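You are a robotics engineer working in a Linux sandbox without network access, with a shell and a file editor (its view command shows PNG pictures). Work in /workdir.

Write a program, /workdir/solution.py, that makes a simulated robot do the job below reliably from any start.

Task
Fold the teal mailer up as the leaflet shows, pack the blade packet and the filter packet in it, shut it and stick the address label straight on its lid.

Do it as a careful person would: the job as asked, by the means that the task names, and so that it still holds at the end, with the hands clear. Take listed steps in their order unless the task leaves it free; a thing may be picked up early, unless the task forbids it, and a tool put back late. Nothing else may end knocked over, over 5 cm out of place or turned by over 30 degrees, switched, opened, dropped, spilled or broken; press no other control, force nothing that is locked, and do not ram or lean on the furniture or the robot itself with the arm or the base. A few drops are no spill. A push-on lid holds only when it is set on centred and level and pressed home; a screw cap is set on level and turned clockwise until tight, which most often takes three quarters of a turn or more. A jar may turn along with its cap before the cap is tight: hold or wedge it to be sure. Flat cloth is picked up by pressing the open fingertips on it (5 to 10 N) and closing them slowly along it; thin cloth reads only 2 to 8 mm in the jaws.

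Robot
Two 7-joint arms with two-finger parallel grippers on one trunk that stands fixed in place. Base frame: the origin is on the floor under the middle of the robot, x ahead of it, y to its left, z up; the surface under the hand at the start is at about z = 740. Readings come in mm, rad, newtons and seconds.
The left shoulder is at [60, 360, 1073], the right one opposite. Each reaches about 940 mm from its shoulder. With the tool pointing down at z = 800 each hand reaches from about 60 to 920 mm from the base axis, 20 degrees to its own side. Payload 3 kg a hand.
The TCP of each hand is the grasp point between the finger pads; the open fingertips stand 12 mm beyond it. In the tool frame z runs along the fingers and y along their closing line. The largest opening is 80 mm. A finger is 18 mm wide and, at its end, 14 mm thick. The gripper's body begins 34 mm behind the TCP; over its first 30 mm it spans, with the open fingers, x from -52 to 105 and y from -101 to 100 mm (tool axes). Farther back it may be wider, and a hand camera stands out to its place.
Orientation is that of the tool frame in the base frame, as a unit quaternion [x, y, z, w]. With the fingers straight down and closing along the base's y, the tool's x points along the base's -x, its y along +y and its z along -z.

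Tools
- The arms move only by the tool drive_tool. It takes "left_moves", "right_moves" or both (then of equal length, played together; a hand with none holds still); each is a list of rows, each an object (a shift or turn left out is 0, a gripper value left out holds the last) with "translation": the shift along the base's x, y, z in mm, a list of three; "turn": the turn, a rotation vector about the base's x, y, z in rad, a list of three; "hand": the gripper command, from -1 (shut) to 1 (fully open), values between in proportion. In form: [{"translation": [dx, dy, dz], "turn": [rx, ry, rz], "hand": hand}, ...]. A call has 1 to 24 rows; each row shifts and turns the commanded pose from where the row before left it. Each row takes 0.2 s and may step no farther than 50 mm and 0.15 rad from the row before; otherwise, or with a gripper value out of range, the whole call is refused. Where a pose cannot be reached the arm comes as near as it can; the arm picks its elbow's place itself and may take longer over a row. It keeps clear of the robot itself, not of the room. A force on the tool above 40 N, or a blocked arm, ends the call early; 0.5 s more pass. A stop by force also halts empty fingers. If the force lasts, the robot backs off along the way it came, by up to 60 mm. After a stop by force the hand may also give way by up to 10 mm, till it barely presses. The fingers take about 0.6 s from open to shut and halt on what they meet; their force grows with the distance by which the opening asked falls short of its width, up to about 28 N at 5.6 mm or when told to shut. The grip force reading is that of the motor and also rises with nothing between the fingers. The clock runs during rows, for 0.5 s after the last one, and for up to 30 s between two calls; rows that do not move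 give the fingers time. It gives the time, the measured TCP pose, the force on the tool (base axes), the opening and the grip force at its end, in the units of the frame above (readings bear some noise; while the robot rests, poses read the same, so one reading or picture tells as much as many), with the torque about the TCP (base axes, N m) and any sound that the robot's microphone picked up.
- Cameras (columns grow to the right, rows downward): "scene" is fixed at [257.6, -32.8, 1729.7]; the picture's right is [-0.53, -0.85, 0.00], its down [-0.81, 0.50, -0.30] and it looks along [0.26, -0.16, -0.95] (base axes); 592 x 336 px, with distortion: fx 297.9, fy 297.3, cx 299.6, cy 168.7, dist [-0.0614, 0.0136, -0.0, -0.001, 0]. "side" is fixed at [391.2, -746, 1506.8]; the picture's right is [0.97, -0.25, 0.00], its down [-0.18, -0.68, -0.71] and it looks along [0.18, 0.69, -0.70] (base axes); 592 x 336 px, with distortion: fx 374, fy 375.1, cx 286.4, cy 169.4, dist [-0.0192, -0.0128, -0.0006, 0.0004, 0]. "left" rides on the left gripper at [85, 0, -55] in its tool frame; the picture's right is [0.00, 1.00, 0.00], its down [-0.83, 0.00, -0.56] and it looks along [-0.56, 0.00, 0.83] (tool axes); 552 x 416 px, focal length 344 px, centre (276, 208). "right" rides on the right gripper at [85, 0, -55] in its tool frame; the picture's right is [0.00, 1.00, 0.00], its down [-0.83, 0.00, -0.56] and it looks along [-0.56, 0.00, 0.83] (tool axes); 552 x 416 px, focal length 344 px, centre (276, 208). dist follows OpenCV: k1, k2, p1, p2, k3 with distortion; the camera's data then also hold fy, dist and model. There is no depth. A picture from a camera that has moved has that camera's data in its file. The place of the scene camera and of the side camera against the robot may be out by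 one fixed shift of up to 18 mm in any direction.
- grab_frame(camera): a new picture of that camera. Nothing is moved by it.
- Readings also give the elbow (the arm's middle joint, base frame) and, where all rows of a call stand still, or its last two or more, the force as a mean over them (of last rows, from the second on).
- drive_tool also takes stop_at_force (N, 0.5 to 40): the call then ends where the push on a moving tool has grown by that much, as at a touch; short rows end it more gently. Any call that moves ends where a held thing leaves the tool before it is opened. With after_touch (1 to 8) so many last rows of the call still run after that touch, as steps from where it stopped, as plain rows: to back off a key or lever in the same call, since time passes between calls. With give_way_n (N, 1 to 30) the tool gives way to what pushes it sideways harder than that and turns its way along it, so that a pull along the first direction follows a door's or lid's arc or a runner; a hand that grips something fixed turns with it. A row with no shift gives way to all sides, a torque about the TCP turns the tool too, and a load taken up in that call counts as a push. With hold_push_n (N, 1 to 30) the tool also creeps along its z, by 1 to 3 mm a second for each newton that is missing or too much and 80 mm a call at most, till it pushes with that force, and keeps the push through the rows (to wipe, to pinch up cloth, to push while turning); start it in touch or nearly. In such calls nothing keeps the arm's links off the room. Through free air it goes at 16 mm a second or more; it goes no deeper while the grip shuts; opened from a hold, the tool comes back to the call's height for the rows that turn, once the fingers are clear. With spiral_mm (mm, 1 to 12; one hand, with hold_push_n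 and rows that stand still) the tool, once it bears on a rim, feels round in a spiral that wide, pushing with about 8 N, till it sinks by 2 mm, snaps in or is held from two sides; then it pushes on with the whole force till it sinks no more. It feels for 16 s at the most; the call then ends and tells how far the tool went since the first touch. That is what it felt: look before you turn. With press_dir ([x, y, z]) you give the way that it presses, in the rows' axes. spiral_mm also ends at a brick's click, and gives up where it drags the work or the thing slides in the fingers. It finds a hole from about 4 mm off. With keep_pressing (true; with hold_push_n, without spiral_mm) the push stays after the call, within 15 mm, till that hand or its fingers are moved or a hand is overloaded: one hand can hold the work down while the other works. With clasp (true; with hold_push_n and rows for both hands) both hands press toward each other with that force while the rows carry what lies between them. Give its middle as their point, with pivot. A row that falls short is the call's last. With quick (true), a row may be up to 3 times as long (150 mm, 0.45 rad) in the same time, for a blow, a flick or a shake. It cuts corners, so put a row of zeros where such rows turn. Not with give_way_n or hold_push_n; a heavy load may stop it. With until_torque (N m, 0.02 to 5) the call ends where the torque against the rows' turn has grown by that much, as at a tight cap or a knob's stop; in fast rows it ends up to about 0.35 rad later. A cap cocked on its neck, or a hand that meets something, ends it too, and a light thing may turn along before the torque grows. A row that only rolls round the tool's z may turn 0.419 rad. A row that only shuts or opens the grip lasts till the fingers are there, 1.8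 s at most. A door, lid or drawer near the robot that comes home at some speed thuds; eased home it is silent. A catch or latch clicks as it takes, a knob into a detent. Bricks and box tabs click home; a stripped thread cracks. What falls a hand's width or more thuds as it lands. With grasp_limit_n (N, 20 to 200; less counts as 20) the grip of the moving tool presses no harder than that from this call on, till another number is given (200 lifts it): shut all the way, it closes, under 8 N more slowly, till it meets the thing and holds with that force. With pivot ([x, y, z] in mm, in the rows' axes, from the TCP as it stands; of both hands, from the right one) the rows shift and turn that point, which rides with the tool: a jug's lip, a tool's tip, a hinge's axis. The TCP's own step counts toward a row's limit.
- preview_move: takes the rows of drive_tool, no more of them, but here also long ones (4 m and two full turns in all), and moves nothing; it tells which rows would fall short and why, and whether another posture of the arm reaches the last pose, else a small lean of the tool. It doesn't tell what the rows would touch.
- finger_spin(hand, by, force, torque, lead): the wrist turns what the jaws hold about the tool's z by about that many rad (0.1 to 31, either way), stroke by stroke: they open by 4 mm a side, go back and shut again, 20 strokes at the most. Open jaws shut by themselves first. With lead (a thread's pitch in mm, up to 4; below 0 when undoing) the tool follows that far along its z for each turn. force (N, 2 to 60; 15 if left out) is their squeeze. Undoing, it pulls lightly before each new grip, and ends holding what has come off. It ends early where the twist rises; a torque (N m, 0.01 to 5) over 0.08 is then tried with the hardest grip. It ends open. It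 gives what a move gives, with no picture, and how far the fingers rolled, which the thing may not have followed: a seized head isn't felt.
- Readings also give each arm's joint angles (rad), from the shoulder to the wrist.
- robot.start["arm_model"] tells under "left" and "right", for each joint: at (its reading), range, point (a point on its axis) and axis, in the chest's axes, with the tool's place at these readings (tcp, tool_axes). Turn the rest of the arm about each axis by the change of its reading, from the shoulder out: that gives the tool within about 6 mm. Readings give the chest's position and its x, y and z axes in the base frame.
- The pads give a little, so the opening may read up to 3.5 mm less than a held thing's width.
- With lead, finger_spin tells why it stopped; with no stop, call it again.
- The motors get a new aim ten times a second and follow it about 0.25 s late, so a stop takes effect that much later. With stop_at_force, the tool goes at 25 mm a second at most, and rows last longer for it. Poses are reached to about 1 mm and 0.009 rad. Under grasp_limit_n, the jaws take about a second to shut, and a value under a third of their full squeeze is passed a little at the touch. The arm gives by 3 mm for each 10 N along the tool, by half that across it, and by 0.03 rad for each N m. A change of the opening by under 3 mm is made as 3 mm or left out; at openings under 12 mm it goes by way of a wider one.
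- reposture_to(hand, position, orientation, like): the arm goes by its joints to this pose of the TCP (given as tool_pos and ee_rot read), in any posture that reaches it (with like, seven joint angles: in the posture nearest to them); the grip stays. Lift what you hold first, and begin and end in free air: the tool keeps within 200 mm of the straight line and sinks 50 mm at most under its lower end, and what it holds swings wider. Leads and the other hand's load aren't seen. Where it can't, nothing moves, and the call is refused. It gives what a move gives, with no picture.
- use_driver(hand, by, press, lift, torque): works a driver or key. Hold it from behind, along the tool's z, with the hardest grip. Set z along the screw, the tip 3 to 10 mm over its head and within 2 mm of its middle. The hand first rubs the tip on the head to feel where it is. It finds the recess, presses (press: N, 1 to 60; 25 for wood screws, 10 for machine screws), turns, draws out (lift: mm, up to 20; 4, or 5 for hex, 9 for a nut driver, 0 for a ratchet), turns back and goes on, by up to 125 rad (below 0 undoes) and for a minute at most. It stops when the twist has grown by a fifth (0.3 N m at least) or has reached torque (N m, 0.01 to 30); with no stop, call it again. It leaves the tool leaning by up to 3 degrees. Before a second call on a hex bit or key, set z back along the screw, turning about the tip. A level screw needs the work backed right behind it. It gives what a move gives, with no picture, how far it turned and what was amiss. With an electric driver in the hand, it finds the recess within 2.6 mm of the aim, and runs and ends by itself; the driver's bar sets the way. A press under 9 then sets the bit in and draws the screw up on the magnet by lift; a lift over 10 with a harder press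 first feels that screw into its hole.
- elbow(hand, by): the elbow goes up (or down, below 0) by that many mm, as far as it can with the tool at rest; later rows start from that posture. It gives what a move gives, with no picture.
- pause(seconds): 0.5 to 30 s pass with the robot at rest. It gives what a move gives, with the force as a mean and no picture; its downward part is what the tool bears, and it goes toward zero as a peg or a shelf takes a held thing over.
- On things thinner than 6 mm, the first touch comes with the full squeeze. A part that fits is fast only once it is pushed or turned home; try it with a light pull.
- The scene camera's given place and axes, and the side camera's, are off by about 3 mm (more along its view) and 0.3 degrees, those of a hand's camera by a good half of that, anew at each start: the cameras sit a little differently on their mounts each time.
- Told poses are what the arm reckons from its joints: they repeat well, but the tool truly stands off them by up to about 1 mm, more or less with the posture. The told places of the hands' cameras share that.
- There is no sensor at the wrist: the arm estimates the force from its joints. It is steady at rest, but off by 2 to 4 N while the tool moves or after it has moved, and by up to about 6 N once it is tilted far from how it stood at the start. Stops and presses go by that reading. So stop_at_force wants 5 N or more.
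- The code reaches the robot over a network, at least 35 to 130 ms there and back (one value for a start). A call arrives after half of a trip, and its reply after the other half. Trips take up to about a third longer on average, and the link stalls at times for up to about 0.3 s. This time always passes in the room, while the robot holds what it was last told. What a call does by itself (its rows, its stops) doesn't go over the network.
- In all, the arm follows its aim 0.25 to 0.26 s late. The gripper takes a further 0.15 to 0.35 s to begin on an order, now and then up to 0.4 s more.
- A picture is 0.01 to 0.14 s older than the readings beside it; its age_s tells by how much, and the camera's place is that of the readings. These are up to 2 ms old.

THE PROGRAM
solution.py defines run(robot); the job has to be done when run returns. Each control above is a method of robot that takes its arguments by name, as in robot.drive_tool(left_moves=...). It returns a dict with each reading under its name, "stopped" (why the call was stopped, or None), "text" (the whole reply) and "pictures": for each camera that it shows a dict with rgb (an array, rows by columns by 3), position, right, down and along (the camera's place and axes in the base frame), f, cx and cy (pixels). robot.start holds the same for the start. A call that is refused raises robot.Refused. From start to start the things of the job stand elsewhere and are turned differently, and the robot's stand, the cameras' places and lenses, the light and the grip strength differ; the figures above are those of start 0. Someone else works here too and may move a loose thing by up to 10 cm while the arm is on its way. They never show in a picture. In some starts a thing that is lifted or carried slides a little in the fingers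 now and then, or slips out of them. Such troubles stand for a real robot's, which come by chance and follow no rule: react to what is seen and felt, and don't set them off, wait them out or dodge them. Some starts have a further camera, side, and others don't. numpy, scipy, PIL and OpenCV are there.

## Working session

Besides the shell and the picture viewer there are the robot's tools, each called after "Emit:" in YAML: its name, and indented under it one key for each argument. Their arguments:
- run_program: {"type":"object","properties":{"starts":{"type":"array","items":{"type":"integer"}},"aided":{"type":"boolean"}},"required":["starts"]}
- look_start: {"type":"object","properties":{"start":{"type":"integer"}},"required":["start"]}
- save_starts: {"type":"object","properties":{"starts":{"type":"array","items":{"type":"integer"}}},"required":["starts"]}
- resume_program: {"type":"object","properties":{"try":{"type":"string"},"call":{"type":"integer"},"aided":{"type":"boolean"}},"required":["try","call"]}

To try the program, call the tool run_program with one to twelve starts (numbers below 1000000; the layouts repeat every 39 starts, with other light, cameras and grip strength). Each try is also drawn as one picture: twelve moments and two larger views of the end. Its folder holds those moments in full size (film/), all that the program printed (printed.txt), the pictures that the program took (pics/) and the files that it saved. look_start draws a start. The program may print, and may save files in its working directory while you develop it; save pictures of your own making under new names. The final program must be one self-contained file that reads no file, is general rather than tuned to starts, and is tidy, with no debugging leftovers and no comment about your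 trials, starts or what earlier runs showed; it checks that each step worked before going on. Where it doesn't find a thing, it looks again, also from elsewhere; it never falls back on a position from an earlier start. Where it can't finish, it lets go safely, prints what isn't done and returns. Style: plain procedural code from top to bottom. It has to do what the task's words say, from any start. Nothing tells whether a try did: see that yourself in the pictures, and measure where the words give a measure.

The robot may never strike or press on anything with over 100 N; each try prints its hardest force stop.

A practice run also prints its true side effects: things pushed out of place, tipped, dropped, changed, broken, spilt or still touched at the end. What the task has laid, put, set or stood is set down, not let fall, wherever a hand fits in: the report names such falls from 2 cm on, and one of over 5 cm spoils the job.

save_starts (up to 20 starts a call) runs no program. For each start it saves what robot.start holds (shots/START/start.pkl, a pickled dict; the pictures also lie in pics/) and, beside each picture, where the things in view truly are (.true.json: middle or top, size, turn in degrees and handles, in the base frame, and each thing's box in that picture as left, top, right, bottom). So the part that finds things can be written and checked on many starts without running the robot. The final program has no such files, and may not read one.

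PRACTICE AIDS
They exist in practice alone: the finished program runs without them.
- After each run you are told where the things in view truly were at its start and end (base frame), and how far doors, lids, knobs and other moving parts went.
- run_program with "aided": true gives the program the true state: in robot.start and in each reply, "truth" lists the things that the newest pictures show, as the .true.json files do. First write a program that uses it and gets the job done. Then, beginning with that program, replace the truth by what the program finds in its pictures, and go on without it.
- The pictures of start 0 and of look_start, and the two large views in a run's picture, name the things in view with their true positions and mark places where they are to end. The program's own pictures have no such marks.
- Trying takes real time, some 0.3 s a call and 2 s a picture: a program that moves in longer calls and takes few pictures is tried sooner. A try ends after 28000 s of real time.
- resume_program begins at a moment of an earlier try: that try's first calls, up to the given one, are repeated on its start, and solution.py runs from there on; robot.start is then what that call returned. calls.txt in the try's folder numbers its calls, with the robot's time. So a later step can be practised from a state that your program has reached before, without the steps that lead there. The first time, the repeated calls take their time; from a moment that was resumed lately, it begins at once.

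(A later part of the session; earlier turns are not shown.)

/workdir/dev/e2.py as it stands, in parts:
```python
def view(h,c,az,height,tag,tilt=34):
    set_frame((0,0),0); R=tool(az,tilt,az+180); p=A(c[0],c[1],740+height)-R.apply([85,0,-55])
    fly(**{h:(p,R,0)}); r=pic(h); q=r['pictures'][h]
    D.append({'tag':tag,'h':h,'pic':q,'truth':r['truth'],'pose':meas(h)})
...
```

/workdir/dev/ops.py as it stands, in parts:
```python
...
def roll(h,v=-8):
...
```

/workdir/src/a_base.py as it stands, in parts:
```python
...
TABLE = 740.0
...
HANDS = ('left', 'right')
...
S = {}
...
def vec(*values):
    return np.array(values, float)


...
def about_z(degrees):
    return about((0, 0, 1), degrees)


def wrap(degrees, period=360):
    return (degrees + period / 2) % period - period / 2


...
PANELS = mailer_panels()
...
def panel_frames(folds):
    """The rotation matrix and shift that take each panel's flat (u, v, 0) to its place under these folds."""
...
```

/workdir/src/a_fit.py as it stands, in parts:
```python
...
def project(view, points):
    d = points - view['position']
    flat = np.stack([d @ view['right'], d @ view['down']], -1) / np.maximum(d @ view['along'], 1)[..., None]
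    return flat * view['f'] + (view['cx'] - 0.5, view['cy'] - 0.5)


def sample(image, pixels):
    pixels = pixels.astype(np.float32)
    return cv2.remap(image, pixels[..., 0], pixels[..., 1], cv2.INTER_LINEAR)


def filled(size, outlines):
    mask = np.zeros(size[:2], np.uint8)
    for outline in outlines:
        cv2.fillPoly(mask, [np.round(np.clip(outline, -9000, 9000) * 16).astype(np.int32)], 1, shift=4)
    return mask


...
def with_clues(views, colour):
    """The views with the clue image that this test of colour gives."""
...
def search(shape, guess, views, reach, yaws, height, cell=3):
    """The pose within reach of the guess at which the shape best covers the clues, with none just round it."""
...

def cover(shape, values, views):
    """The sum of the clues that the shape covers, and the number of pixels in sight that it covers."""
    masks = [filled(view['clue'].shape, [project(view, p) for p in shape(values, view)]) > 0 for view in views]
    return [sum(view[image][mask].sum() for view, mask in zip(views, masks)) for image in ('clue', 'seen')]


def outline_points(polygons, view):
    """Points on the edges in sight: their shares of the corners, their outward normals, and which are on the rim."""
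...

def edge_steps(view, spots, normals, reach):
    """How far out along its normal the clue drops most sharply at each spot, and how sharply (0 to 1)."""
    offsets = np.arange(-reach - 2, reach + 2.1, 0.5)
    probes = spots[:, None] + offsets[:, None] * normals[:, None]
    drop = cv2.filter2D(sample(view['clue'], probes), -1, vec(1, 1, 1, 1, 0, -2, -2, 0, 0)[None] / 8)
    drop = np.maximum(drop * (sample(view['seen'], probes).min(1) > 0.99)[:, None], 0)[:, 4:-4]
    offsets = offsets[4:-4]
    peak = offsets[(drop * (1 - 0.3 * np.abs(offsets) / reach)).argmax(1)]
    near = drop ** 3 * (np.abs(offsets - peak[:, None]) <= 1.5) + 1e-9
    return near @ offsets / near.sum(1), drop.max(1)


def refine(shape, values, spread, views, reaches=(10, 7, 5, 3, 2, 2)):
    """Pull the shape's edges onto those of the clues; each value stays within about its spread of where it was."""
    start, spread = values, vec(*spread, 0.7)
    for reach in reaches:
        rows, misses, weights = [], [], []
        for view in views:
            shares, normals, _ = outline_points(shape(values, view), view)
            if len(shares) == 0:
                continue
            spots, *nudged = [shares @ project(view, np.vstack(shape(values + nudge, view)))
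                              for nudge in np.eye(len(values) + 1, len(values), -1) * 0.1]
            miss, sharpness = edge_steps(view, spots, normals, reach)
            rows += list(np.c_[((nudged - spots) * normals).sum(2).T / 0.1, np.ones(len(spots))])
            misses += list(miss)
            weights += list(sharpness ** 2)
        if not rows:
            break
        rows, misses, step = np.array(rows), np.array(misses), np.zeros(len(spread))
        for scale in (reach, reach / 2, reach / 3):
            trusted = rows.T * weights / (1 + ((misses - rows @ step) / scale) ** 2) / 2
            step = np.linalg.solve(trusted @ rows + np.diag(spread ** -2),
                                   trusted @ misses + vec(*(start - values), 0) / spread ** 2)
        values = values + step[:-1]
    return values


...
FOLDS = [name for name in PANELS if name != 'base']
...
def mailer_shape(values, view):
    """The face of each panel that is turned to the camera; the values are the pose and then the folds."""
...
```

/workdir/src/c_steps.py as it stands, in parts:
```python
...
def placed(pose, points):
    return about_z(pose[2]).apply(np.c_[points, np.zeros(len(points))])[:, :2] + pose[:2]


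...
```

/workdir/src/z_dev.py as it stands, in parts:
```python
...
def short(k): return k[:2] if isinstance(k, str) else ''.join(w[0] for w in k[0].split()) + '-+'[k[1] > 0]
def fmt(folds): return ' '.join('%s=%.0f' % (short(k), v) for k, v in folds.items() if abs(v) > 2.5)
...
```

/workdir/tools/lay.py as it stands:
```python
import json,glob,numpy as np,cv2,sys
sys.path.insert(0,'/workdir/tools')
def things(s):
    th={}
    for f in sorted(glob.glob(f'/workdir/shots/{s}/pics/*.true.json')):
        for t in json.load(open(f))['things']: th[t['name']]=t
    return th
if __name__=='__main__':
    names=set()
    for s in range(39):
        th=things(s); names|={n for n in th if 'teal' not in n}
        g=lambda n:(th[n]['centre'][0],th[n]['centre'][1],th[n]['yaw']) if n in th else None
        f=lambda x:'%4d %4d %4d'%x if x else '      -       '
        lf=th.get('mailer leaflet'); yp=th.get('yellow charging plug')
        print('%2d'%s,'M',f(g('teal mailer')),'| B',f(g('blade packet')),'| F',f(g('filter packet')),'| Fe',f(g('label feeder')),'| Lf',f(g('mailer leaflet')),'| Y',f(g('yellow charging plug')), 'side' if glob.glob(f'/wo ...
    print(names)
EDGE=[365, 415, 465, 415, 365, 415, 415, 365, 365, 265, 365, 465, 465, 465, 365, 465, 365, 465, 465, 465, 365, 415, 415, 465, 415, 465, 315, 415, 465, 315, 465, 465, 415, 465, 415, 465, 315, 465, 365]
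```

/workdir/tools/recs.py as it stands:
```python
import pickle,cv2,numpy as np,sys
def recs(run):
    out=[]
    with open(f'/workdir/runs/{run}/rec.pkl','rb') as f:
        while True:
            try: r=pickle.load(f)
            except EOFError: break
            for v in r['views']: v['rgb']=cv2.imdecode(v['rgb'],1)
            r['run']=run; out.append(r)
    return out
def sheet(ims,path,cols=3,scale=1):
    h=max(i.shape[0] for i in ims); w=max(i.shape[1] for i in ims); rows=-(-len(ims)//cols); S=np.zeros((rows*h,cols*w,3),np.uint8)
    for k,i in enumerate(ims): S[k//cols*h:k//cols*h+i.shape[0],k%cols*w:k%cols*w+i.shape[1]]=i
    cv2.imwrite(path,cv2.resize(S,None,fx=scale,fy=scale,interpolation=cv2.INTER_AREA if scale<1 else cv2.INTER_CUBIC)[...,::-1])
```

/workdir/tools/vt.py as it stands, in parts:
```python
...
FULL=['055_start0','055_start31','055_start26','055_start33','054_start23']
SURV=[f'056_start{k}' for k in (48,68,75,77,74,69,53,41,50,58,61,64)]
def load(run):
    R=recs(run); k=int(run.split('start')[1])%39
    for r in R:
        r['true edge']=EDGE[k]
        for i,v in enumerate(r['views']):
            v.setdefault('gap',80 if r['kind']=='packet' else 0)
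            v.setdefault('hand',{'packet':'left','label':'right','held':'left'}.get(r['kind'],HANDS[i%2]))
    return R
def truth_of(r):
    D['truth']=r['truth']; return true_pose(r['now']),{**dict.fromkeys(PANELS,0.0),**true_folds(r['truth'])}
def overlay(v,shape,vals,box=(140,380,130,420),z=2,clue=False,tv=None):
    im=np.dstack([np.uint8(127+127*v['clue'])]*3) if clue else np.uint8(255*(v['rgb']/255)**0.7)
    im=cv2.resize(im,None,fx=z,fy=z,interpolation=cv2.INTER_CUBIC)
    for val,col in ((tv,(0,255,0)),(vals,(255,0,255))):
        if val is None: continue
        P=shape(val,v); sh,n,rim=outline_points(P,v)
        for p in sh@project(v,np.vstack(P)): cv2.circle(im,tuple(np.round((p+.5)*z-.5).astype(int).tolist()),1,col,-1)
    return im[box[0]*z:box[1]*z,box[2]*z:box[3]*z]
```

View /workdir/out/a.png

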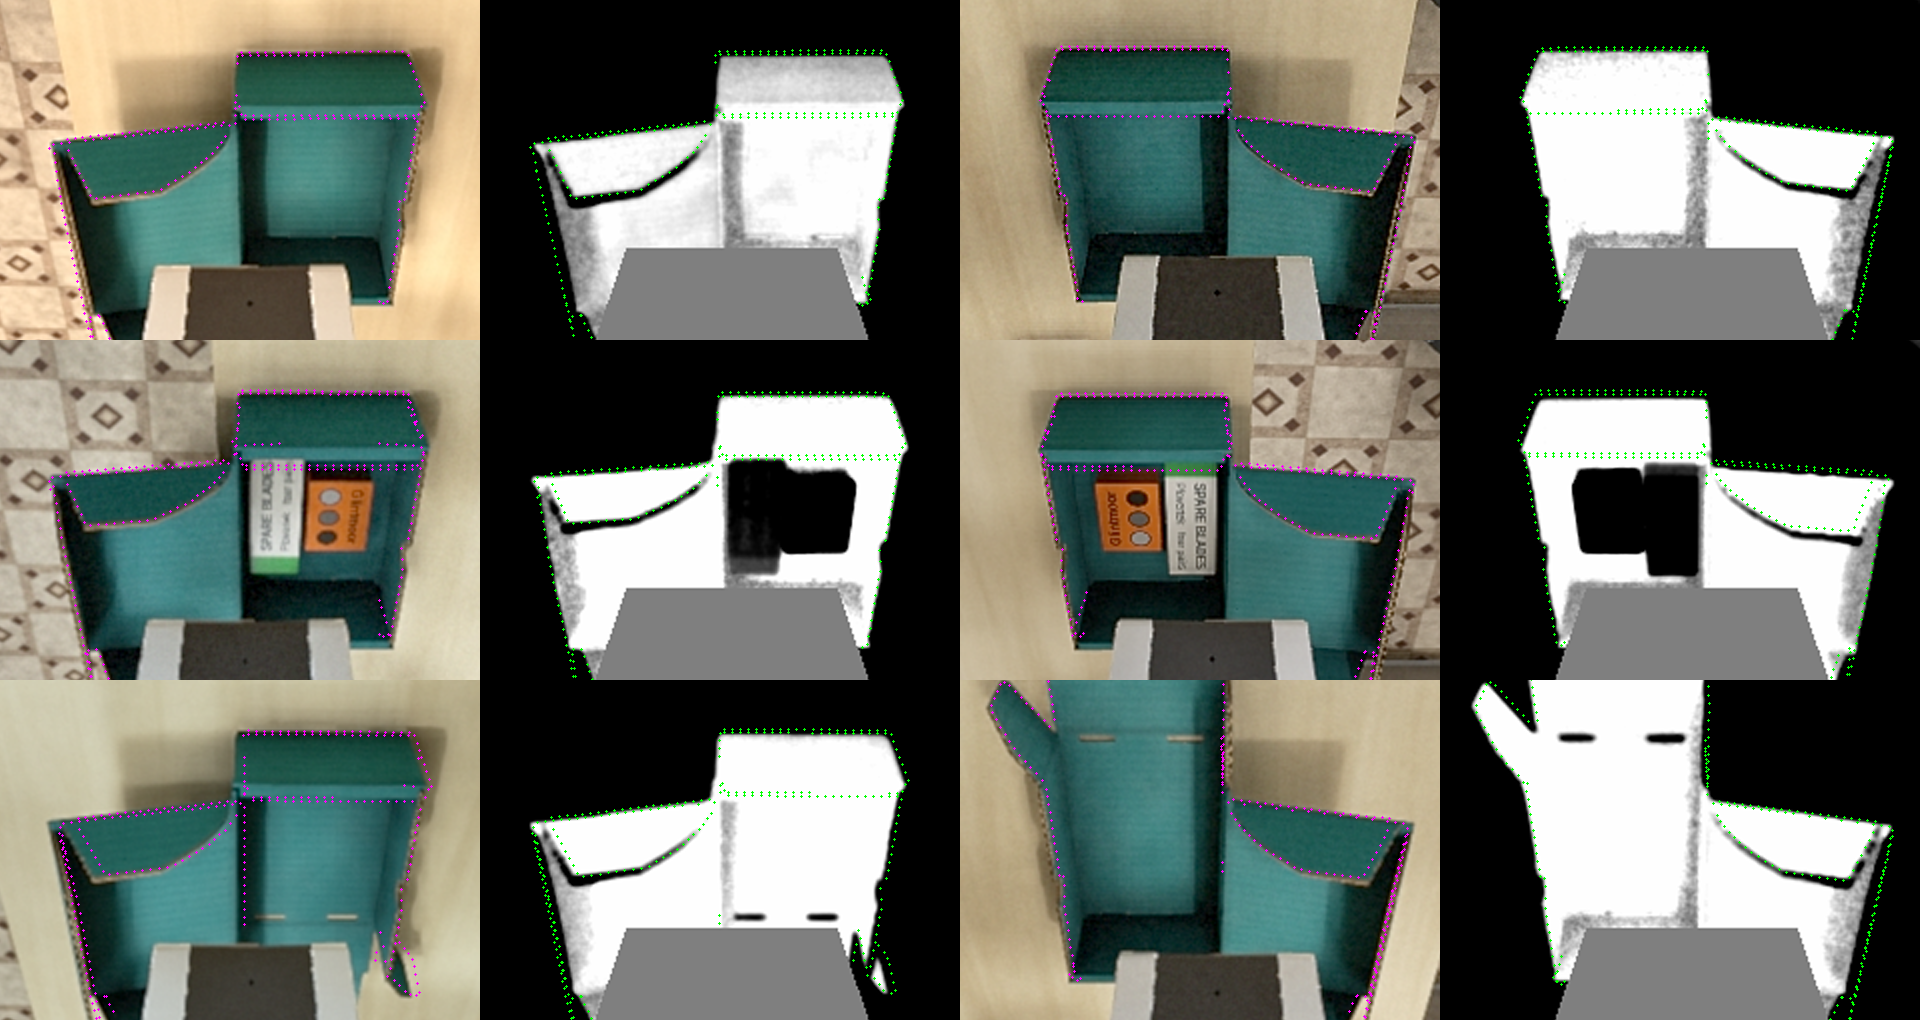

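```bash
cd /workdir; cat > /tmp/a.py <<'E'
exec(open('/workdir/tools/vt.py').read())
_op=outline_points
mode=sys.argv[1]
def outline_points(p,v):
    s,n,rim=_op(p,v)
    return (s[rim],n[rim],rim[rim]) if mode=='rim' else (s,n,rim)
def off(view,m): return m[0]*view['right']+m[1]*view['down']
def flat_shape(values,view):
    k=3+2*HANDS.index(view['hand'])
    return [p+off(view,values[k:k+2]) for p in mailer_shape(vec(*values[:3],*[0]*16),view)]
E=[]
for run in FULL+SURV*(mode=='rim'):
    R=load(run); out=[]
    pose,folds=truth_of(R[0]); views=with_clues(R[0]['views'],teal)
    v0=refine(flat_shape,vec(*pose,0,0,0,0),[20,20,10,.01,.01,.01,.01],views[2:])
    v=refine(flat_shape,vec(*pose,0,0,0,0),[20,20,10,2,2,2,2],views)
    print(run,'plain',np.round(v0[:3]-pose,1),'cal',np.round(v[:3]-pose,1),np.round(v[3:],1))
    M={'left':v[3:5],'right':v[5:7]}
    if run in SURV: continue
    for r in R:
        if r['kind'] not in('mailer',): continue
        pose,folds=truth_of(r); tv=vec(*pose,*[folds[n] for n in FOLDS])
        views=with_clues([{**w,'position':w['position']-off(w,M[w['hand']])} for w in r['views']],teal)
        g=tv+np.r_[3,-3,1,np.random.randn(16)*2*(np.abs(tv[3:])>5)]
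        sp=[8 if abs(f)>5 else 1 for f in tv[3:]]
        for i,n in enumerate(FOLDS):
            s=n[1] if isinstance(n,tuple) else 0
            if s and n[0]!='wing' and folds['outer',s]>80 or n in('front','back') and max(folds['outer',1],folds['outer',-1])>80: sp[i]=1; g[3+i]=89.5
        v=refine(mailer_shape,g,[20,20,10]+sp,views)
        e=v-tv; E.append(e); out.append(e)
        if np.abs(e[3:]).max()>6: print('   ',r['n'],np.round(e[:3],1),fmt({n:x for n,x in zip(FOLDS,e[3:]) if abs(x)>4}))
    out=np.array(out); print('   mean',np.round(out[:,:3].mean(0),1),'sd',np.round(out[:,:3].std(0),1))
E=np.array(E); print([short(n) for n in FOLDS]); print(np.round(E.mean(0),1)); print(np.round(E.std(0),1))
E
python /tmp/a.py rim > /tmp/o1 & python /tmp/a.py all > /tmp/o2; wait; cat /tmp/o1; grep -v plain /tmp/o2
```

```text
055_start0 plain [-0.5 -0.6 -0.1] cal [0.9 0.7 0. ] [-0.1  0.7  1.7 -1. ]
    350 [0.9 0.6 0. ] tu=-6 w-=4
    405 [0.5 0.5 0.2] w-=7
   mean [1.  0.4 0.1] sd [0.3 0.2 0.1]
055_start31 plain [-1.2  2.8 -0.1] cal [-1.4  0.8 -0. ] [1.8 1.4 0.5 2.4]
    485 [-1.   1.4  0.5] li=-8 t+=-4
    533 [-1.4  1.4  0.1] li=-7 t+=-4
   mean [-1.   1.1  0. ] sd [0.5 0.4 0.2]
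055_start26 plain [-0.3 -1.9  0.2] cal [-0.2 -1.8  0.1] [-1.2 -1.8 -0.1 -0.9]
    403 [ 0.2 -1.7 -0.2] tu=6 w+=7
   mean [ 0.4 -1.4  0.2] sd [0.5 0.4 0.3]
055_start33 plain [ 1.6 -2.4  0.1] cal [-0.5 -1.6  0.2] [ 2.4  1.3 -0.7 -0.4]
   mean [-0.  -1.2  0.1] sd [0.2 0.3 0.1]
054_start23 plain [-1.5  1.2  0.5] cal [-1.4  1.6  0.1] [-1.4 -0.2 -1.8 -2. ]
   mean [-1.2  1.3 -0.1] sd [0.2 0.3 0.1]
056_start48 plain [ 1.9 -1.2  0.1] cal [ 1.3 -0.8  0.1] [-0.2 -0.4 -0.9 -0.6]
056_start68 plain [-0.2 -4.2  0.1] cal [-1.5 -0.5 -0. ] [-2.1 -1.6 -1.4 -3.3]
056_start75 plain [0.7 0.3 0.1] cal [ 0.7  0.8 -0. ] [-0.7  0.5 -0.5  0.1]
056_start77 plain [-2.9  1.   0. ] cal [-0.9 -1.1 -0.1] [-4.9 -2.1  1.4  1.8]
056_start74 plain [-0.   0.9 -0.3] cal [0.6 1.8 0. ] [0.5 0.8 2.1 0.5]
056_start69 plain [-1.   4.1 -0.3] cal [-0.5  1.9 -0.2] [ 0.3 -2.4  1.  -0. ]
056_start53 plain [ 3.4 -1.9 -0.2] cal [ 1.5 -1.  -0.2] [-3.2 -3.9 -1.8 -1.1]
056_start41 plain [-0.3  2.  -0.1] cal [-0.4  1.4 -0. ] [1.  0.9 0.3 1.3]
056_start50 plain [-1.4  0.9  0.2] cal [-0.8  1.4  0.1] [-1.7 -0.7 -0.4 -1. ]
056_start58 plain [-2.1 -2.1 -0. ] cal [-1.   0.5  0. ] [-1.   2.1  1.7 -2.1]
056_start61 plain [-1.3 -1.6  0.2] cal [-1.9 -1.8 -0. ] [-1.2  0.3 -1.2  0.7]
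056_start64 plain [-0.9  0.8 -0.1] cal [-1.4 -0.6 -0.1] [ 0.4 -2.2 -0.5  1. ]
['fr', 'ba', 'li', 'tu', 'fe+', 'be+', 'o+', 't+', 'i+', 'w+', 'fe-', 'be-', 'o-', 't-', 'i-', 'w-']
[-0.1 -0.1  0.1  0.   0.1 -0.6  0.4 -0.2  0.  -0.1 -0.1 -0.1  0.9 -0.3
  0.1 -0.2  0.  -0.4  1. ]
[0.9 1.2 0.2 0.5 1.  1.8 1.8 0.7 0.2 0.3 1.2 1.2 1.9 1.  0.5 0.3 0.4 0.4
 2.1]
    336 [ 1.1  0.2 -0.1] tu=15
    484 [1.3 1.1 0.2] li=-7
   mean [1.  0.5 0.1] sd [0.3 0.2 0.1]
    289 [-0.2  0.3 -0.2] tu=14
    485 [-0.8  1.3  0.3] li=-8 t+=-4
    577 [-1.1  1.3  0.5] li=-6 tu=5
   mean [-1.   1.1  0. ] sd [0.5 0.4 0.2]
    259 [ 1.9 -2.1 -0.1] tu=12
    301 [ 0.6 -1.6  0.3] tu=9
    348 [ 1.  -1.1  0.2] tu=15
    438 [-0.5 -1.3  0.7] li=-6 tu=-9
    528 [ 0.3 -1.7  0.6] li=-8
   mean [ 0.3 -1.3  0.3] sd [0.5 0.4 0.2]
    291 [ 0.5 -1.4 -0. ] tu=17
    319 [-0.3 -1.4  0. ] tu=15
    366 [ 0.4 -1.3  0.1] tu=17
   mean [-0.  -1.2  0.1] sd [0.3 0.2 0.1]
   mean [-1.2  1.3 -0.1] sd [0.2 0.3 0.1]
['fr', 'ba', 'li', 'tu', 'fe+', 'be+', 'o+', 't+', 'i+', 'w+', 'fe-', 'be-', 'o-', 't-', 'i-', 'w-']
[-0.1 -0.1  0.1  0.   0.  -0.7  1.2 -0.1  0.1 -0.1 -0.1 -0.1 -0.5 -0.3
  0.2 -0.2  0.  -0.4  0.3]
[0.9 1.2 0.2 0.5 0.9 2.1 4.3 0.7 0.3 0.3 1.2 1.2 1.2 0.9 0.6 0.4 0.4 0.4
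 1. ]
```

```bash
cd /workdir; python - <<'E'
s=open('src/a_fit.py').read()
a=s.index('def outline_points'); b=s.index('def edge_steps')
s=s[:a]+'''def rim_points(polygons, view):
    """Points on the rim of the polygons as a view shows them: their shares of the corners, and outward normals."""
    outlines = [project(view, p) for p in polygons]
    pixels, starts = np.vstack(outlines), np.cumsum([0] + [len(p) for p in polygons])
    following = np.concatenate([np.roll(np.arange(a, b), -1) for a, b in zip(starts, starts[1:])])
    sense = np.repeat([np.sign(cv2.contourArea(o.astype(np.float32), True)) for o in outlines], np.diff(starts))
    runs = pixels[following] - pixels
    lengths = np.linalg.norm(runs, axis=1) + 1e-6
    counts = np.ceil(np.minimum(lengths, 600) / 4).astype(int)
    edge, share = np.repeat(np.arange(len(runs)), counts), np.concatenate([(np.arange(n) + 0.5) / n for n in counts])
    corners = np.eye(len(pixels))
    shares = corners[edge] * (1 - share[:, None]) + corners[following[edge]] * share[:, None]
    normals = (runs[:, ::-1] * (1, -1) * (sense / lengths)[:, None])[edge]
    free = view['seen'] * (1 - filled(view['seen'].shape, outlines))
    on_rim = sample(free, (shares @ pixels + 2 * normals)[None])[0] > 0.6
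    return shares[on_rim], normals[on_rim]


'''+s[b:]
s=s.replace("shares, normals, _ = outline_points(","shares, normals = rim_points(")
s=s.replace("np.maximum(drop * (sample(view['seen'], probes).min(1) > 0.99)[:, None], 0)","np.maximum(drop * (sample(view['seen'], probes).min(1) > 0.99)[:, None], 0)")
s+='''

def swings():
    """The ways in which the mailer's panels may have moved: which folds go together, and the first one's range."""
    ways = [({'back': 1, 'lid': -1}, 0, 92), ({'front': 1}, 0, 112), ({'lid': 1}, -96, 93), ({'tuck': 1}, 0, 125)]
    for s in (1, -1):
        ways += [({('outer', s): 1, ('top', s): 1, ('inner', s): 1}, 0, 91), ({('outer', s): 1}, 0, 91),
                 ({('inner', s): 1}, 0, 91), ({('wing', s): 1}, 0, 110),
                 ({('front ear', s): 1}, -42, 110), ({('back ear', s): 1}, -12, 110)]
    return ways


def locked(folds, s):
    outer, top, inner = (folds[name, s] for name in ('outer', 'top', 'inner'))
    return outer > 80 and outer + top + inner > 250


def cut_edge_clue(ear, values, views):
    """How well the top of an ear lies along a line of brown cut card."""
    R, t = panel_frames(dict(zip(FOLDS, values[3:])))[ear]
    top = np.linspace(*PANELS[ear][3][3:5], 12).tolist() + np.linspace(*PANELS[ear][3][4:6], 12).tolist()
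    points = about_z(values[2]).apply(t + top @ R[:, :2].T) + (values[0], values[1], TABLE)
    return sum(sample(view['lines'], project(view, points)[None]).sum() for view in views)


def best_folds(values, views):
    """Try each swing through its range, and take it where that fits the pictures clearly better."""
    for way, low, high in swings():
        first = next(iter(way))
        is_ear = 'ear' in first[0]
        if is_ear and locked(dict(zip(FOLDS, values[3:])), first[1]):
            continue
        direction = vec(0, 0, 0, *[way.get(name, 0) for name in FOLDS])
        changes = np.r_[0, np.arange(low, high, 4 if is_ear else 6) - values[3 + FOLDS.index(first)]]
        trials = values + changes[:, None] * direction
        scores = [cover(mailer_shape, trial, views)[0] + (12 * cut_edge_clue(first, trial, views) if is_ear else 0)
                  for trial in trials]
        values = trials[np.argmax(scores - np.minimum(np.abs(changes) * 8, 90) - np.abs(changes))]
    return values


def leeway(values):
    """How far the pose and each fold may be from these values; flat and locked panels have little."""
    folds = dict(zip(FOLDS, values[3:]))
    tight = {name for name in FOLDS if abs(folds[name]) < 5}
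    for s in (1, -1):
        if locked(folds, s):
            tight |= {'front', 'back'} | {(name, s) for name in ('front ear', 'back ear', 'outer', 'top', 'inner')}
    return [20, 20, 10] + [1.5 if name in tight else 8 for name in FOLDS]


def fit_mailer(pose, folds, views, reach, turn):
    """The mailer's pose and folds in these views, or None if it is not within this reach and turn of the pose."""
    views = with_clues(views, teal)
    for view in views:
        view['lines'] = cv2.morphologyEx(view['clue'], cv2.MORPH_BLACKHAT, np.ones((7, 7), np.uint8))
    values = vec(*pose, *[folds[name] for name in FOLDS])
    for reach, turn in ((reach, turn), (18, 8)):
        values = search(mailer_shape, values, views, reach, values[2] + np.arange(-turn, turn + 1, 4), 10)
        values = refine(mailer_shape, values, leeway(values), views, (6, 4, 3))
        values = best_folds(values, views)
    values = refine(mailer_shape, values, leeway(values), views)
    clue, seen = cover(mailer_shape, values, views)
    if clue < 0.4 * max(seen, 8000):
        return None
    return vec(*values[:2], wrap(values[2])), dict(zip(FOLDS, values[3:]))
'''
open('src/a_fit.py','w').write(s)
E
sed -i 's/sh,n,rim=outline_points(P,v)/sh,n=rim_points(P,v)/' tools/vt.py
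cat > /tmp/a.py <<'E'
exec(open('/workdir/tools/vt.py').read())
cv2.setNumThreads(1)
mode=sys.argv[1]; rng=np.random.default_rng(0); E=[]
for run in FULL:
    R=[r for r in load(run) if r['kind']=='mailer']
    for i,r in enumerate(R):
        pose,folds=truth_of(r)
        prior={**r['folds'],**r['expected']}
        if mode=='none':
            if not r['expected']: continue
            prior=r['folds']
        if mode=='next':
            if i+1==len(R) or not R[i+1]['expected']: continue
            prior={**folds,**R[i+1]['expected']}
        t0=time.time(); f=fit_mailer(pose+rng.uniform(-1,1,3)*(70,70,25),prior,r['views'],105,40)
        if f is None: print(run,r['n'],'NONE'); continue
        e=f[0]-pose; e[2]=wrap(e[2]); fe={n:f[1][n]-folds[n] for n in FOLDS}
        if np.abs(e).max()>4.5 or max(map(abs,fe.values()))>8: print(run,r['n'],np.round(e,1),' '.join('%s=%.0f(%.0f)'%(short(n),f[1][n],folds[n]) for n,x in fe.items() if abs(x)>6),flush=True)
print(mode,'%.1fs'%(time.time()-t0))
E
export OMP_NUM_THREADS=1 OPENBLAS_NUM_THREADS=1; python /tmp/a.py exp > /tmp/o1 & (python /tmp/a.py none; python /tmp/a.py next) > /tmp/o2; wait; cat /tmp/o1 /tmp/o2
```

```text
Still running in the background as job /tmp/bash_jobs.1000/5bac2e9b6a3a (pid 9192).
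```

```bash
cat /tmp/o1 /tmp/o2; top -bn1 | head -12
```

```text
055_start0 303 [-0.3 -0.5 -0.1] w+=103(93) w-=97(91)
055_start0 405 NONE
055_start31 188 [-0.2  1.4 -0.3] w-=101(92)
055_start31 317 [-1.3  0.4 -0.3] tu=117(101) fe-=94(86) w-=98(92)
055_start31 331 [-0.9  0.3 -0.3] fe-=95(86) w-=100(92)
055_start31 364 [-1.1  0.3 -0.5] tu=122(101) w-=98(92)
055_start31 399 [-1.5  1.2 -0. ] w+=93(84) w-=98(92)
055_start31 485 [ 0.1  2.5 -0.1] li=81(92)
055_start31 533 [-0.4  4.8 -0.8] li=82(91)
055_start31 577 [ 0.1  2.8 -0.1] li=82(91)
055_start31 593 [-0.1  2.  -0.1] li=81(91) tu=95(88)
055_start31 609 [-0.4  1.5 -0.1] li=82(91) tu=95(88)
055_start26 287 [-0.2 -0.   0.7] w-=101(92)
055_start26 301 [-0.1 -0.3  0.7] w-=101(92)
055_start26 403 [-0.5  0.1  0.8] w-=104(92)
055_start33 167 [ 1.5 -2.5 -0.2] w+=105(93)
055_start33 190 [ 1.1 -2.2 -0.3] w+=101(93) w-=99(92)
055_start33 319 [ 0.8 -2.9 -0.2] w+=92(84)
055_start0 112 [ 0.3  0.3 -0.3] fe-=10(-28)
055_start0 275 [ 0.5 -1.  -0.2] be+=78(90)
055_start0 303 [-0.3 -0.9 -0.1] w-=100(91)
055_start0 336 [-0.2 -1.1 -0.5] be-=78(90)
055_start0 440 [ 0.9 -0.9 -0.5] li=8(92) tu=101(88)
055_start31 142 [-0.9  1.8 -0.5] w+=9(0)
055_start31 165 [-0.5  1.8 -0.3] w+=55(93)
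055_start31 188 [-0.6  1.7 -0.4] li=35(0) w+=46(93) w-=41(92)
055_start31 289 [ 0.1  1.  -0.4] tu=94(101) be+=78(90)
055_start31 317 [-1.3  0.6 -0.3] tu=119(101) fe-=94(86) w-=98(92)
055_start31 364 [-1.1  0.4 -0.6] be-=77(90)
055_start31 451 NONE
055_start31 485 [ 0.5  4.1 -0.1] li=25(92) tu=15(88)
055_start26 259 [ 1.9 -0.7  0.2] be+=77(90) w-=100(93)
055_start26 287 [-0.3 -0.3  0.7] w-=101(92)
055_start26 334 [-0.4 -0.1  0.5] be-=79(90) w-=99(92)
055_start26 438 NONE
055_start33 167 [ 1.5 -2.4 -0.2] w+=54(93)
055_start33 190 [ 1.1 -2.1 -0.3] li=38(0) w+=43(93) w-=43(92)
055_start33 291 [ 2.  -3.1 -0.3] be+=78(90) w-=99(92)
055_start33 319 [ 0.9 -2.9 -0.2] w+=92(84)
055_start33 366 [ 1.4 -2.4 -0.1] be-=78(90)
055_start33 454 NONE
054_start23 152 [-0.6  0.4  0.5] w+=55(93)
054_start23 175 [-0.7  0.8  0.6] li=37(0) w+=42(93) w-=42(93)
none 8.5s
055_start0 92 [ 0.4  0.1 -0.3] fr=37(0) fe+=-20(0) fe-=-16(0)
055_start0 275 [ 0.3 -0.8 -0.2] be-=78(0)
055_start0 303 [-0.3 -0.6 -0.2] w+=105(93)
055_start0 405 NONE
055_start31 289 [-0.3  0.4 -0.3] tu=93(101) be-=77(0) w-=100(92)
055_start31 416 NONE
055_start26 259 [ 0.4 -0.4  0.6] be-=79(-0) w-=101(93)
055_start26 403 NONE
055_start33 89 [ 1.6 -1.4 -0.2] fr=38(-0) fe+=-20(0) fe-=-20(0)
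055_start33 167 [ 1.5 -2.5 -0.2] w+=103(93)
055_start33 190 [ 1.1 -2.1 -0.3] li=38(0) tu=83(103) w+=43(93) w-=43(92)
top - 20:05:50 up  6:49,  0 users,  load average: 2.15, 1.85, 1.12
Tasks: 83 total, 3 running, 80 sleep, 0 d-sleep, 0 stopped, 0 zombie
%Cpu(s):100.0 us,  0.0 sy,  0.0 ni,  0.0 id,  0.0 wa,  0.0 hi,  0.0 si,  0.0 st 
MiB Mem :   3984.7 total,   3466.0 free,    520.0 used,    221.3 buff/cache     
MiB Swap:      0.0 total,      0.0 free,      0.0 used.   3464.7 avail Mem 

  PID USER      PR  NI    VIRT    RES    SHR S  %CPU  %MEM     TIME+ COMMAND
 9197 agent     20   0  473512 173528  50976 R  97.2   4.3   9:42.21 python3.13
 9198 agent     20   0  473508 173652  51120 R  97.2   4.3   4:15.70 python3.13
    1 root      10 -10   63376  12284   9156 S   0.0   0.3   0:50.79 process_a+
    2 root      20   0       0      0      0 S   0.0   0.0   0:00.01 kthreadd
    3 root      20   0       0      0      0 S   0.0   0.0   0:00.00 pool_work+
```

```bash
cd /workdir; kill -- -$(cat /tmp/bash_jobs.1000/5bac2e9b6a3a/pid); python - <<'E'
s=open('src/a_fit.py').read()
a=s.index('def swings')
s=s[:a]+'''def swings():
    """The ways in which the mailer's panels may have moved: which folds go together, and the first one's range."""
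    ways = [({'back': 1, 'lid': -1}, 0, 92), ({'front': 1}, 0, 112), ({'lid': 1}, -96, 93), ({'tuck': 1}, 0, 125)]
    for s in (1, -1):
        ways += [({('outer', s): 1, ('top', s): 1, ('inner', s): 1}, 0, 91), ({('outer', s): 1}, 0, 91),
                 ({('inner', s): 1}, 0, 91), ({('wing', s): 1}, 0, 110),
                 ({('front ear', s): 1}, -42, 110), ({('back ear', s): 1}, -12, 110)]
    return ways


def locked(folds, s):
    outer, top, inner = (folds[name, s] for name in ('outer', 'top', 'inner'))
    return outer > 80 and outer + top + inner > 250


def cut_edge_clue(name, values, views):
    """How well the top of an ear or a wing lies along a line of brown cut card."""
    if name[0] not in ('front ear', 'back ear', 'wing'):
        return 0
    R, t = panel_frames(dict(zip(FOLDS, values[3:])))[name]
    top = np.vstack([np.linspace(*PANELS[name][3][i:i + 2], 12) for i in (3, 4)])
    points = about_z(values[2]).apply(t + top @ R[:, :2].T) + (values[0], values[1], TABLE)
    return 12 * sum(sample(view['lines'], project(view, points)[None]).sum() for view in views)


def best_folds(values, views, moving):
    """Try each swing of the moving panels through its range, and take it where that fits clearly better."""
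    for way, low, high in swings():
        first = next(iter(way))
        if set(way) <= set(moving):
            changes = np.r_[0, np.arange(low, high, 4) - values[3 + FOLDS.index(first)]]
            trials = values + changes[:, None] * vec(0, 0, 0, *[way.get(name, 0) for name in FOLDS])
            scores = [cover(mailer_shape, trial, views) + cut_edge_clue(first, trial, views) for trial in trials]
            values = trials[np.argmax(scores - np.minimum(np.abs(changes) * 10, 120))]
    return values


def leeway(values):
    """How far the pose and each fold may be from these values; flat and locked panels have little."""
    folds = dict(zip(FOLDS, values[3:]))
    tight = {name for name in FOLDS if abs(folds[name]) < 5}
    for s in (1, -1):
        tight |= {('wing', s)}
        if locked(folds, s):
            tight |= {'front', 'back'} | {(name, s) for name in ('front ear', 'back ear', 'outer', 'top', 'inner')}
    return [20, 20, 10] + [1.5 if name in tight else 7 for name in FOLDS]


def fit_mailer(pose, folds, hoped, views, reach, turn):
    """The mailer's pose and folds in these views, or None if it is not within this reach and turn of the pose."""
    views = with_clues(views, teal)
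    for view in views:
        view['lines'] = cv2.morphologyEx(view['clue'], cv2.MORPH_BLACKHAT, np.ones((7, 7), np.uint8))
    fits = []
    for guess in [folds | hoped] + [folds] * bool(hoped):
        values = vec(*pose, *[guess[name] for name in FOLDS])
        values = search(mailer_shape, values, views, reach, pose[2] + np.arange(-turn, turn + 1, 5), 10)
        for _ in range(2 * bool(hoped)):
            values, _ = refine(mailer_shape, values, leeway(values), views, (6, 4, 2))
            values = best_folds(values, views, hoped)
        values, match = refine(mailer_shape, values, leeway(values), views)
        score = cover(mailer_shape, values, views) + sum(cut_edge_clue(name, values, views) for name in hoped)
        fits.append((score - 150 * len(fits), match, values))
    _, match, values = max(fits, key=lambda fit: fit[0])
    S['match'] = match
    if match > 0.45:
        return vec(*values[:2], wrap(values[2])), dict(zip(FOLDS, values[3:]))
'''
a=s.index('def cover'); b=s.index('def rim_points')
s=s[:a]+'''def cover(shape, values, views):
    """The sum of the clues that the shape covers."""
    masks = [filled(view['clue'].shape, [project(view, p) for p in shape(values, view)]) for view in views]
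    return sum(cv2.mean(view['clue'], mask)[0] * cv2.countNonZero(mask) for view, mask in zip(views, masks))


'''+s[b:]
s=s.replace('''    """Pull the shape's edges onto those of the clues; each value stays within about its spread of where it was."""''','''    """Pull the shape's rim onto the edge of the clues, each value within about its spread of where it was.

    Gives the values and the share of the rim that has found such an edge."""''')
s=s.replace('''        if not rows:
            break
''','''        if len(rows) < 12:
            return values, 0
''')
s=s.replace('''        values = values + step[:-1]
    return values
''','''        values = values + step[:-1]
    return values, np.mean((np.array(weights) > 0.15) & (np.abs(misses - rows @ step) < 1.5))
''')
open('src/a_fit.py','w').write(s)
E
cat > /tmp/a.py <<'E'
exec(open('/workdir/tools/vt.py').read())
cv2.setNumThreads(1)
mode=sys.argv[1]; rng=np.random.default_rng(0); M=[]
for run in sys.argv[2:] or FULL:
    R=[r for r in load(run) if r['kind']=='mailer']
    for i,r in enumerate(R):
        pose,folds=truth_of(r)
        prior,hoped=r['folds'],r['expected']
        if mode=='next':
            if i+1==len(R) or not R[i+1]['expected']: continue
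            prior,hoped=folds,R[i+1]['expected']
        if any(n[0]=='outer' for n in hoped): prior={**prior,**{n:v for n,v in hoped.items() if 'ear' in n[0] and mode!='next'}}; hoped={n:v for n,v in hoped.items() if n[0] in('outer','top','inner','b')}
        t0=time.time(); f=fit_mailer(pose+rng.uniform(-1,1,3)*(70,70,25),prior,hoped,r['views'],105,40); M.append(S['match'])
        if f is None: print(run,r['n'],'NONE'); continue
        e=f[0]-pose; e[2]=wrap(e[2]); fe={n:f[1][n]-folds[n] for n in FOLDS}
        if np.abs(e).max()>4.5 or max(map(abs,fe.values()))>8: print(run,r['n'],np.round(e,1),'%.2f'%S['match'],' '.join('%s=%.0f(%.0f)'%(short(n),f[1][n],folds[n]) for n,x in fe.items() if abs(x)>6),flush=True)
print(mode,'%.1fs'%(time.time()-t0),np.round(np.percentile(M,[0,5,50,100]),2))
E
cp /tmp/a.py tools/t_mailer.py; export OMP_NUM_THREADS=1 OPENBLAS_NUM_THREADS=1; time (python /tmp/a.py exp > /tmp/o1 & python /tmp/a.py next > /tmp/o2; wait); cat /tmp/o1 /tmp/o2
```

```text
055_start31 255 [-0.8  2.  -0.1] 0.83 be+=85(78) w+=92(84)
055_start31 317 [-1.3  0.6 -0.3] 0.69 fe-=94(86)
055_start31 485 [ 0.1  3.1 -0.2] 0.81 li=81(92)
055_start31 577 [ 0.1  2.8 -0.1] 0.79 li=82(91)
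055_start33 257 [ 1.7 -1.9 -0.1] 0.90 w+=92(84)
055_start33 454 [ 2.2 -1.4 -0.5] 0.73 tu=24(16)
exp 4.8s [0.58 0.68 0.81 0.99]
055_start0 275 [ 0.4 -1.  -0.3] 0.73 be-=78(0)
055_start31 289 [-0.6  0.5 -0.3] 0.77 ba=95(89) be-=78(0)
055_start26 259 [ 0.9 -0.6  0.4] 0.62 be-=78(-0)
055_start33 291 [ 1.5 -2.8 -0.2] 0.77 ba=95(89) be-=78(0)
next 4.9s [0.62 0.69 0.81 0.98]
real	4m33.481s
user	8m13.487s
sys	0m0.475s
```

```bash
cd /workdir; python - <<'E'
s=open('src/a_fit.py').read()
s=s.replace("view['lines'] = cv2.morphologyEx(view['clue'], cv2.MORPH_BLACKHAT, np.ones((7, 7), np.uint8))","view['lines'] = -cv2.erode(view['clue'], np.ones((3, 3), np.uint8))")
s=s.replace("return 12 * sum(sample(view['lines']","return 8 * sum(sample(view['lines']")
open('src/a_fit.py','w').write(s)
E
(OMP_NUM_THREADS=1 python tools/t_mailer.py next > /tmp/o2; OMP_NUM_THREADS=1 python tools/t_mailer.py exp >> /tmp/o2) > /dev/null 2>&1 &
cat > /tmp/a.py <<'E'
exec(open('/workdir/tools/vt.py').read())
def col(v,pts):
    p=project(v,np.array(pts,float)); ok=(p>3).all(1)&(p[:,0]<548)&(p[:,1]<412)
    if ok.sum()<3: return None
    return np.median(sample(v['rgb'].astype(np.float32),p[ok][None])[0],0)
def f(c): return '--' if c is None else '%3.0f %.2f %.2f'%(c[0],c[1]/c[0],c[2]/c[0])
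for run in SURV[:9]+FULL:
    R=load(run); r=R[0]; e=r['true edge']; T=r['truth']
    def on(name,us,vs,z): 
        t=T[name]; return [(*placed(vec(*t['centre'][:2],t['yaw']),[(u,w)])[0],740+z) for u in us for w in vs]
    v=r['views'][0]
    s=run[4:]+' tab '+f(col(v,[(e+x,y,740) for x in (10,20,30) for y in range(100,300,10)]))+' | floor '+f(col(v,[(e-x,y,740) for x in (10,20,30) for y in range(250,400,5)]))
    s+=' | blade '+f(col(v,on('blade packet',range(-30,30,3),(-14,14),17)))+' | filt '+f(col(v,on('filter packet',range(-25,25,3),(-17,17),17)))
    v=r['views'][1]
    if 'label feeder' in T: s+=' | Rtab '+f(col(v,[(e+x,y,740) for x in (10,20,30) for y in range(-420,-320,10)]))+' lab '+f(col(v,on('address label',(-22,22),range(-30,30,3),75)))+' fd '+f(col(v,on('label feeder',(-45,45),range(-30,30,3),75)))
    print(s)
ims=[]
for run in ('056_start48','056_start58','056_start68','055_start0'):
    R=load(run)
    for v in (R[0]['views'][0],R[0]['views'][1],R[1]['views'][0],[r for r in R if r['kind']=='label'][0]['views'][0]):
        r,g,b=cv2.GaussianBlur(v['rgb'].astype(np.float32),(0,0),0.6).transpose(2,0,1)+3
        ims.append(np.dstack([np.uint8(np.clip((b/g-0.5)*400,0,255))]*3))
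sheet(ims,'/workdir/out/a.png',4,0.65)
E
python /tmp/a.py
```

```text
start48 tab 169 0.91 0.74 | floor 159 0.93 0.83 | blade 197 0.99 0.96 | filt 170 0.47 0.15 | Rtab 206 0.96 0.81 lab 232 1.02 1.01 fd  55 1.11 1.22
start68 tab 163 0.90 0.69 | floor 112 0.89 0.70 | blade 188 1.00 0.94 | filt 176 0.45 0.12 | Rtab 175 0.89 0.66 lab 192 0.97 0.90 fd  57 1.03 1.02
start75 tab 197 0.89 0.67 | floor 143 0.85 0.63 | blade 226 0.98 0.91 | filt 192 0.45 0.13 | Rtab 222 0.91 0.73 lab 135 0.96 0.89 fd  65 1.03 1.03
start77 tab 147 0.88 0.65 | floor  92 0.85 0.65 | blade 176 0.97 0.90 | filt 174 0.44 0.10 | Rtab 196 0.90 0.70 lab 181 0.95 0.90 fd  40 1.06 1.12
start74 tab 176 0.90 0.69 | floor 145 0.89 0.72 | blade 177 0.96 0.88 | filt 163 0.42 0.09 | Rtab 231 0.92 0.76 lab 249 0.99 0.96 fd  51 1.07 1.15
start69 tab 164 0.90 0.70 | floor 137 0.90 0.75 | blade 182 0.97 0.93 | filt 174 0.45 0.12 | Rtab 171 1.02 0.99 lab 201 1.00 0.97 fd  36 1.11 1.19
start53 tab 183 0.90 0.67 | floor  96 0.83 0.58 | blade 202 0.98 0.89 | filt 202 0.48 0.17 | Rtab 171 0.94 0.75 lab 167 1.02 1.00 fd  44 1.11 1.19
start41 tab 197 0.94 0.75 | floor 169 0.93 0.79 | blade 198 1.01 0.96 | filt 179 0.44 0.12
start50 tab 182 0.99 0.86 | floor 160 0.96 0.85 | blade 184 1.04 1.03 | filt 167 0.50 0.16 | Rtab 233 0.92 0.79 lab 244 0.97 0.95 fd  60 1.03 1.10
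start0 tab 237 0.81 0.56 | floor 169 0.80 0.60 | blade 255 0.99 0.88 | filt 250 0.41 0.11 | Rtab 185 0.88 0.68 lab 202 0.97 0.93 fd  36 1.05 1.11
start31 tab 188 0.94 0.75 | floor 167 0.94 0.81 | blade 174 0.99 0.93 | filt 195 0.49 0.16 | Rtab 192 0.92 0.77 lab 191 0.97 0.93 fd  50 1.08 1.16
start26 tab 172 0.95 0.74 | floor 109 0.90 0.72 | blade 136 1.02 0.95 | filt 198 0.90 0.81 | Rtab 200 0.92 0.75 lab 220 0.98 0.95 fd  53 1.07 1.12
start33 tab  52 2.18 2.06 | floor 174 0.86 0.68 | blade 227 0.96 0.90 | filt 177 0.51 0.21 | Rtab 190 0.98 0.94 lab 212 0.97 0.92 fd  40 1.02 1.04
start23 tab 171 0.90 0.66 | floor 135 0.89 0.70 | blade 164 0.98 0.87 | filt 186 0.47 0.12 | Rtab 204 0.90 0.69 lab 149 0.97 0.90 fd  37 1.05 1.12
```

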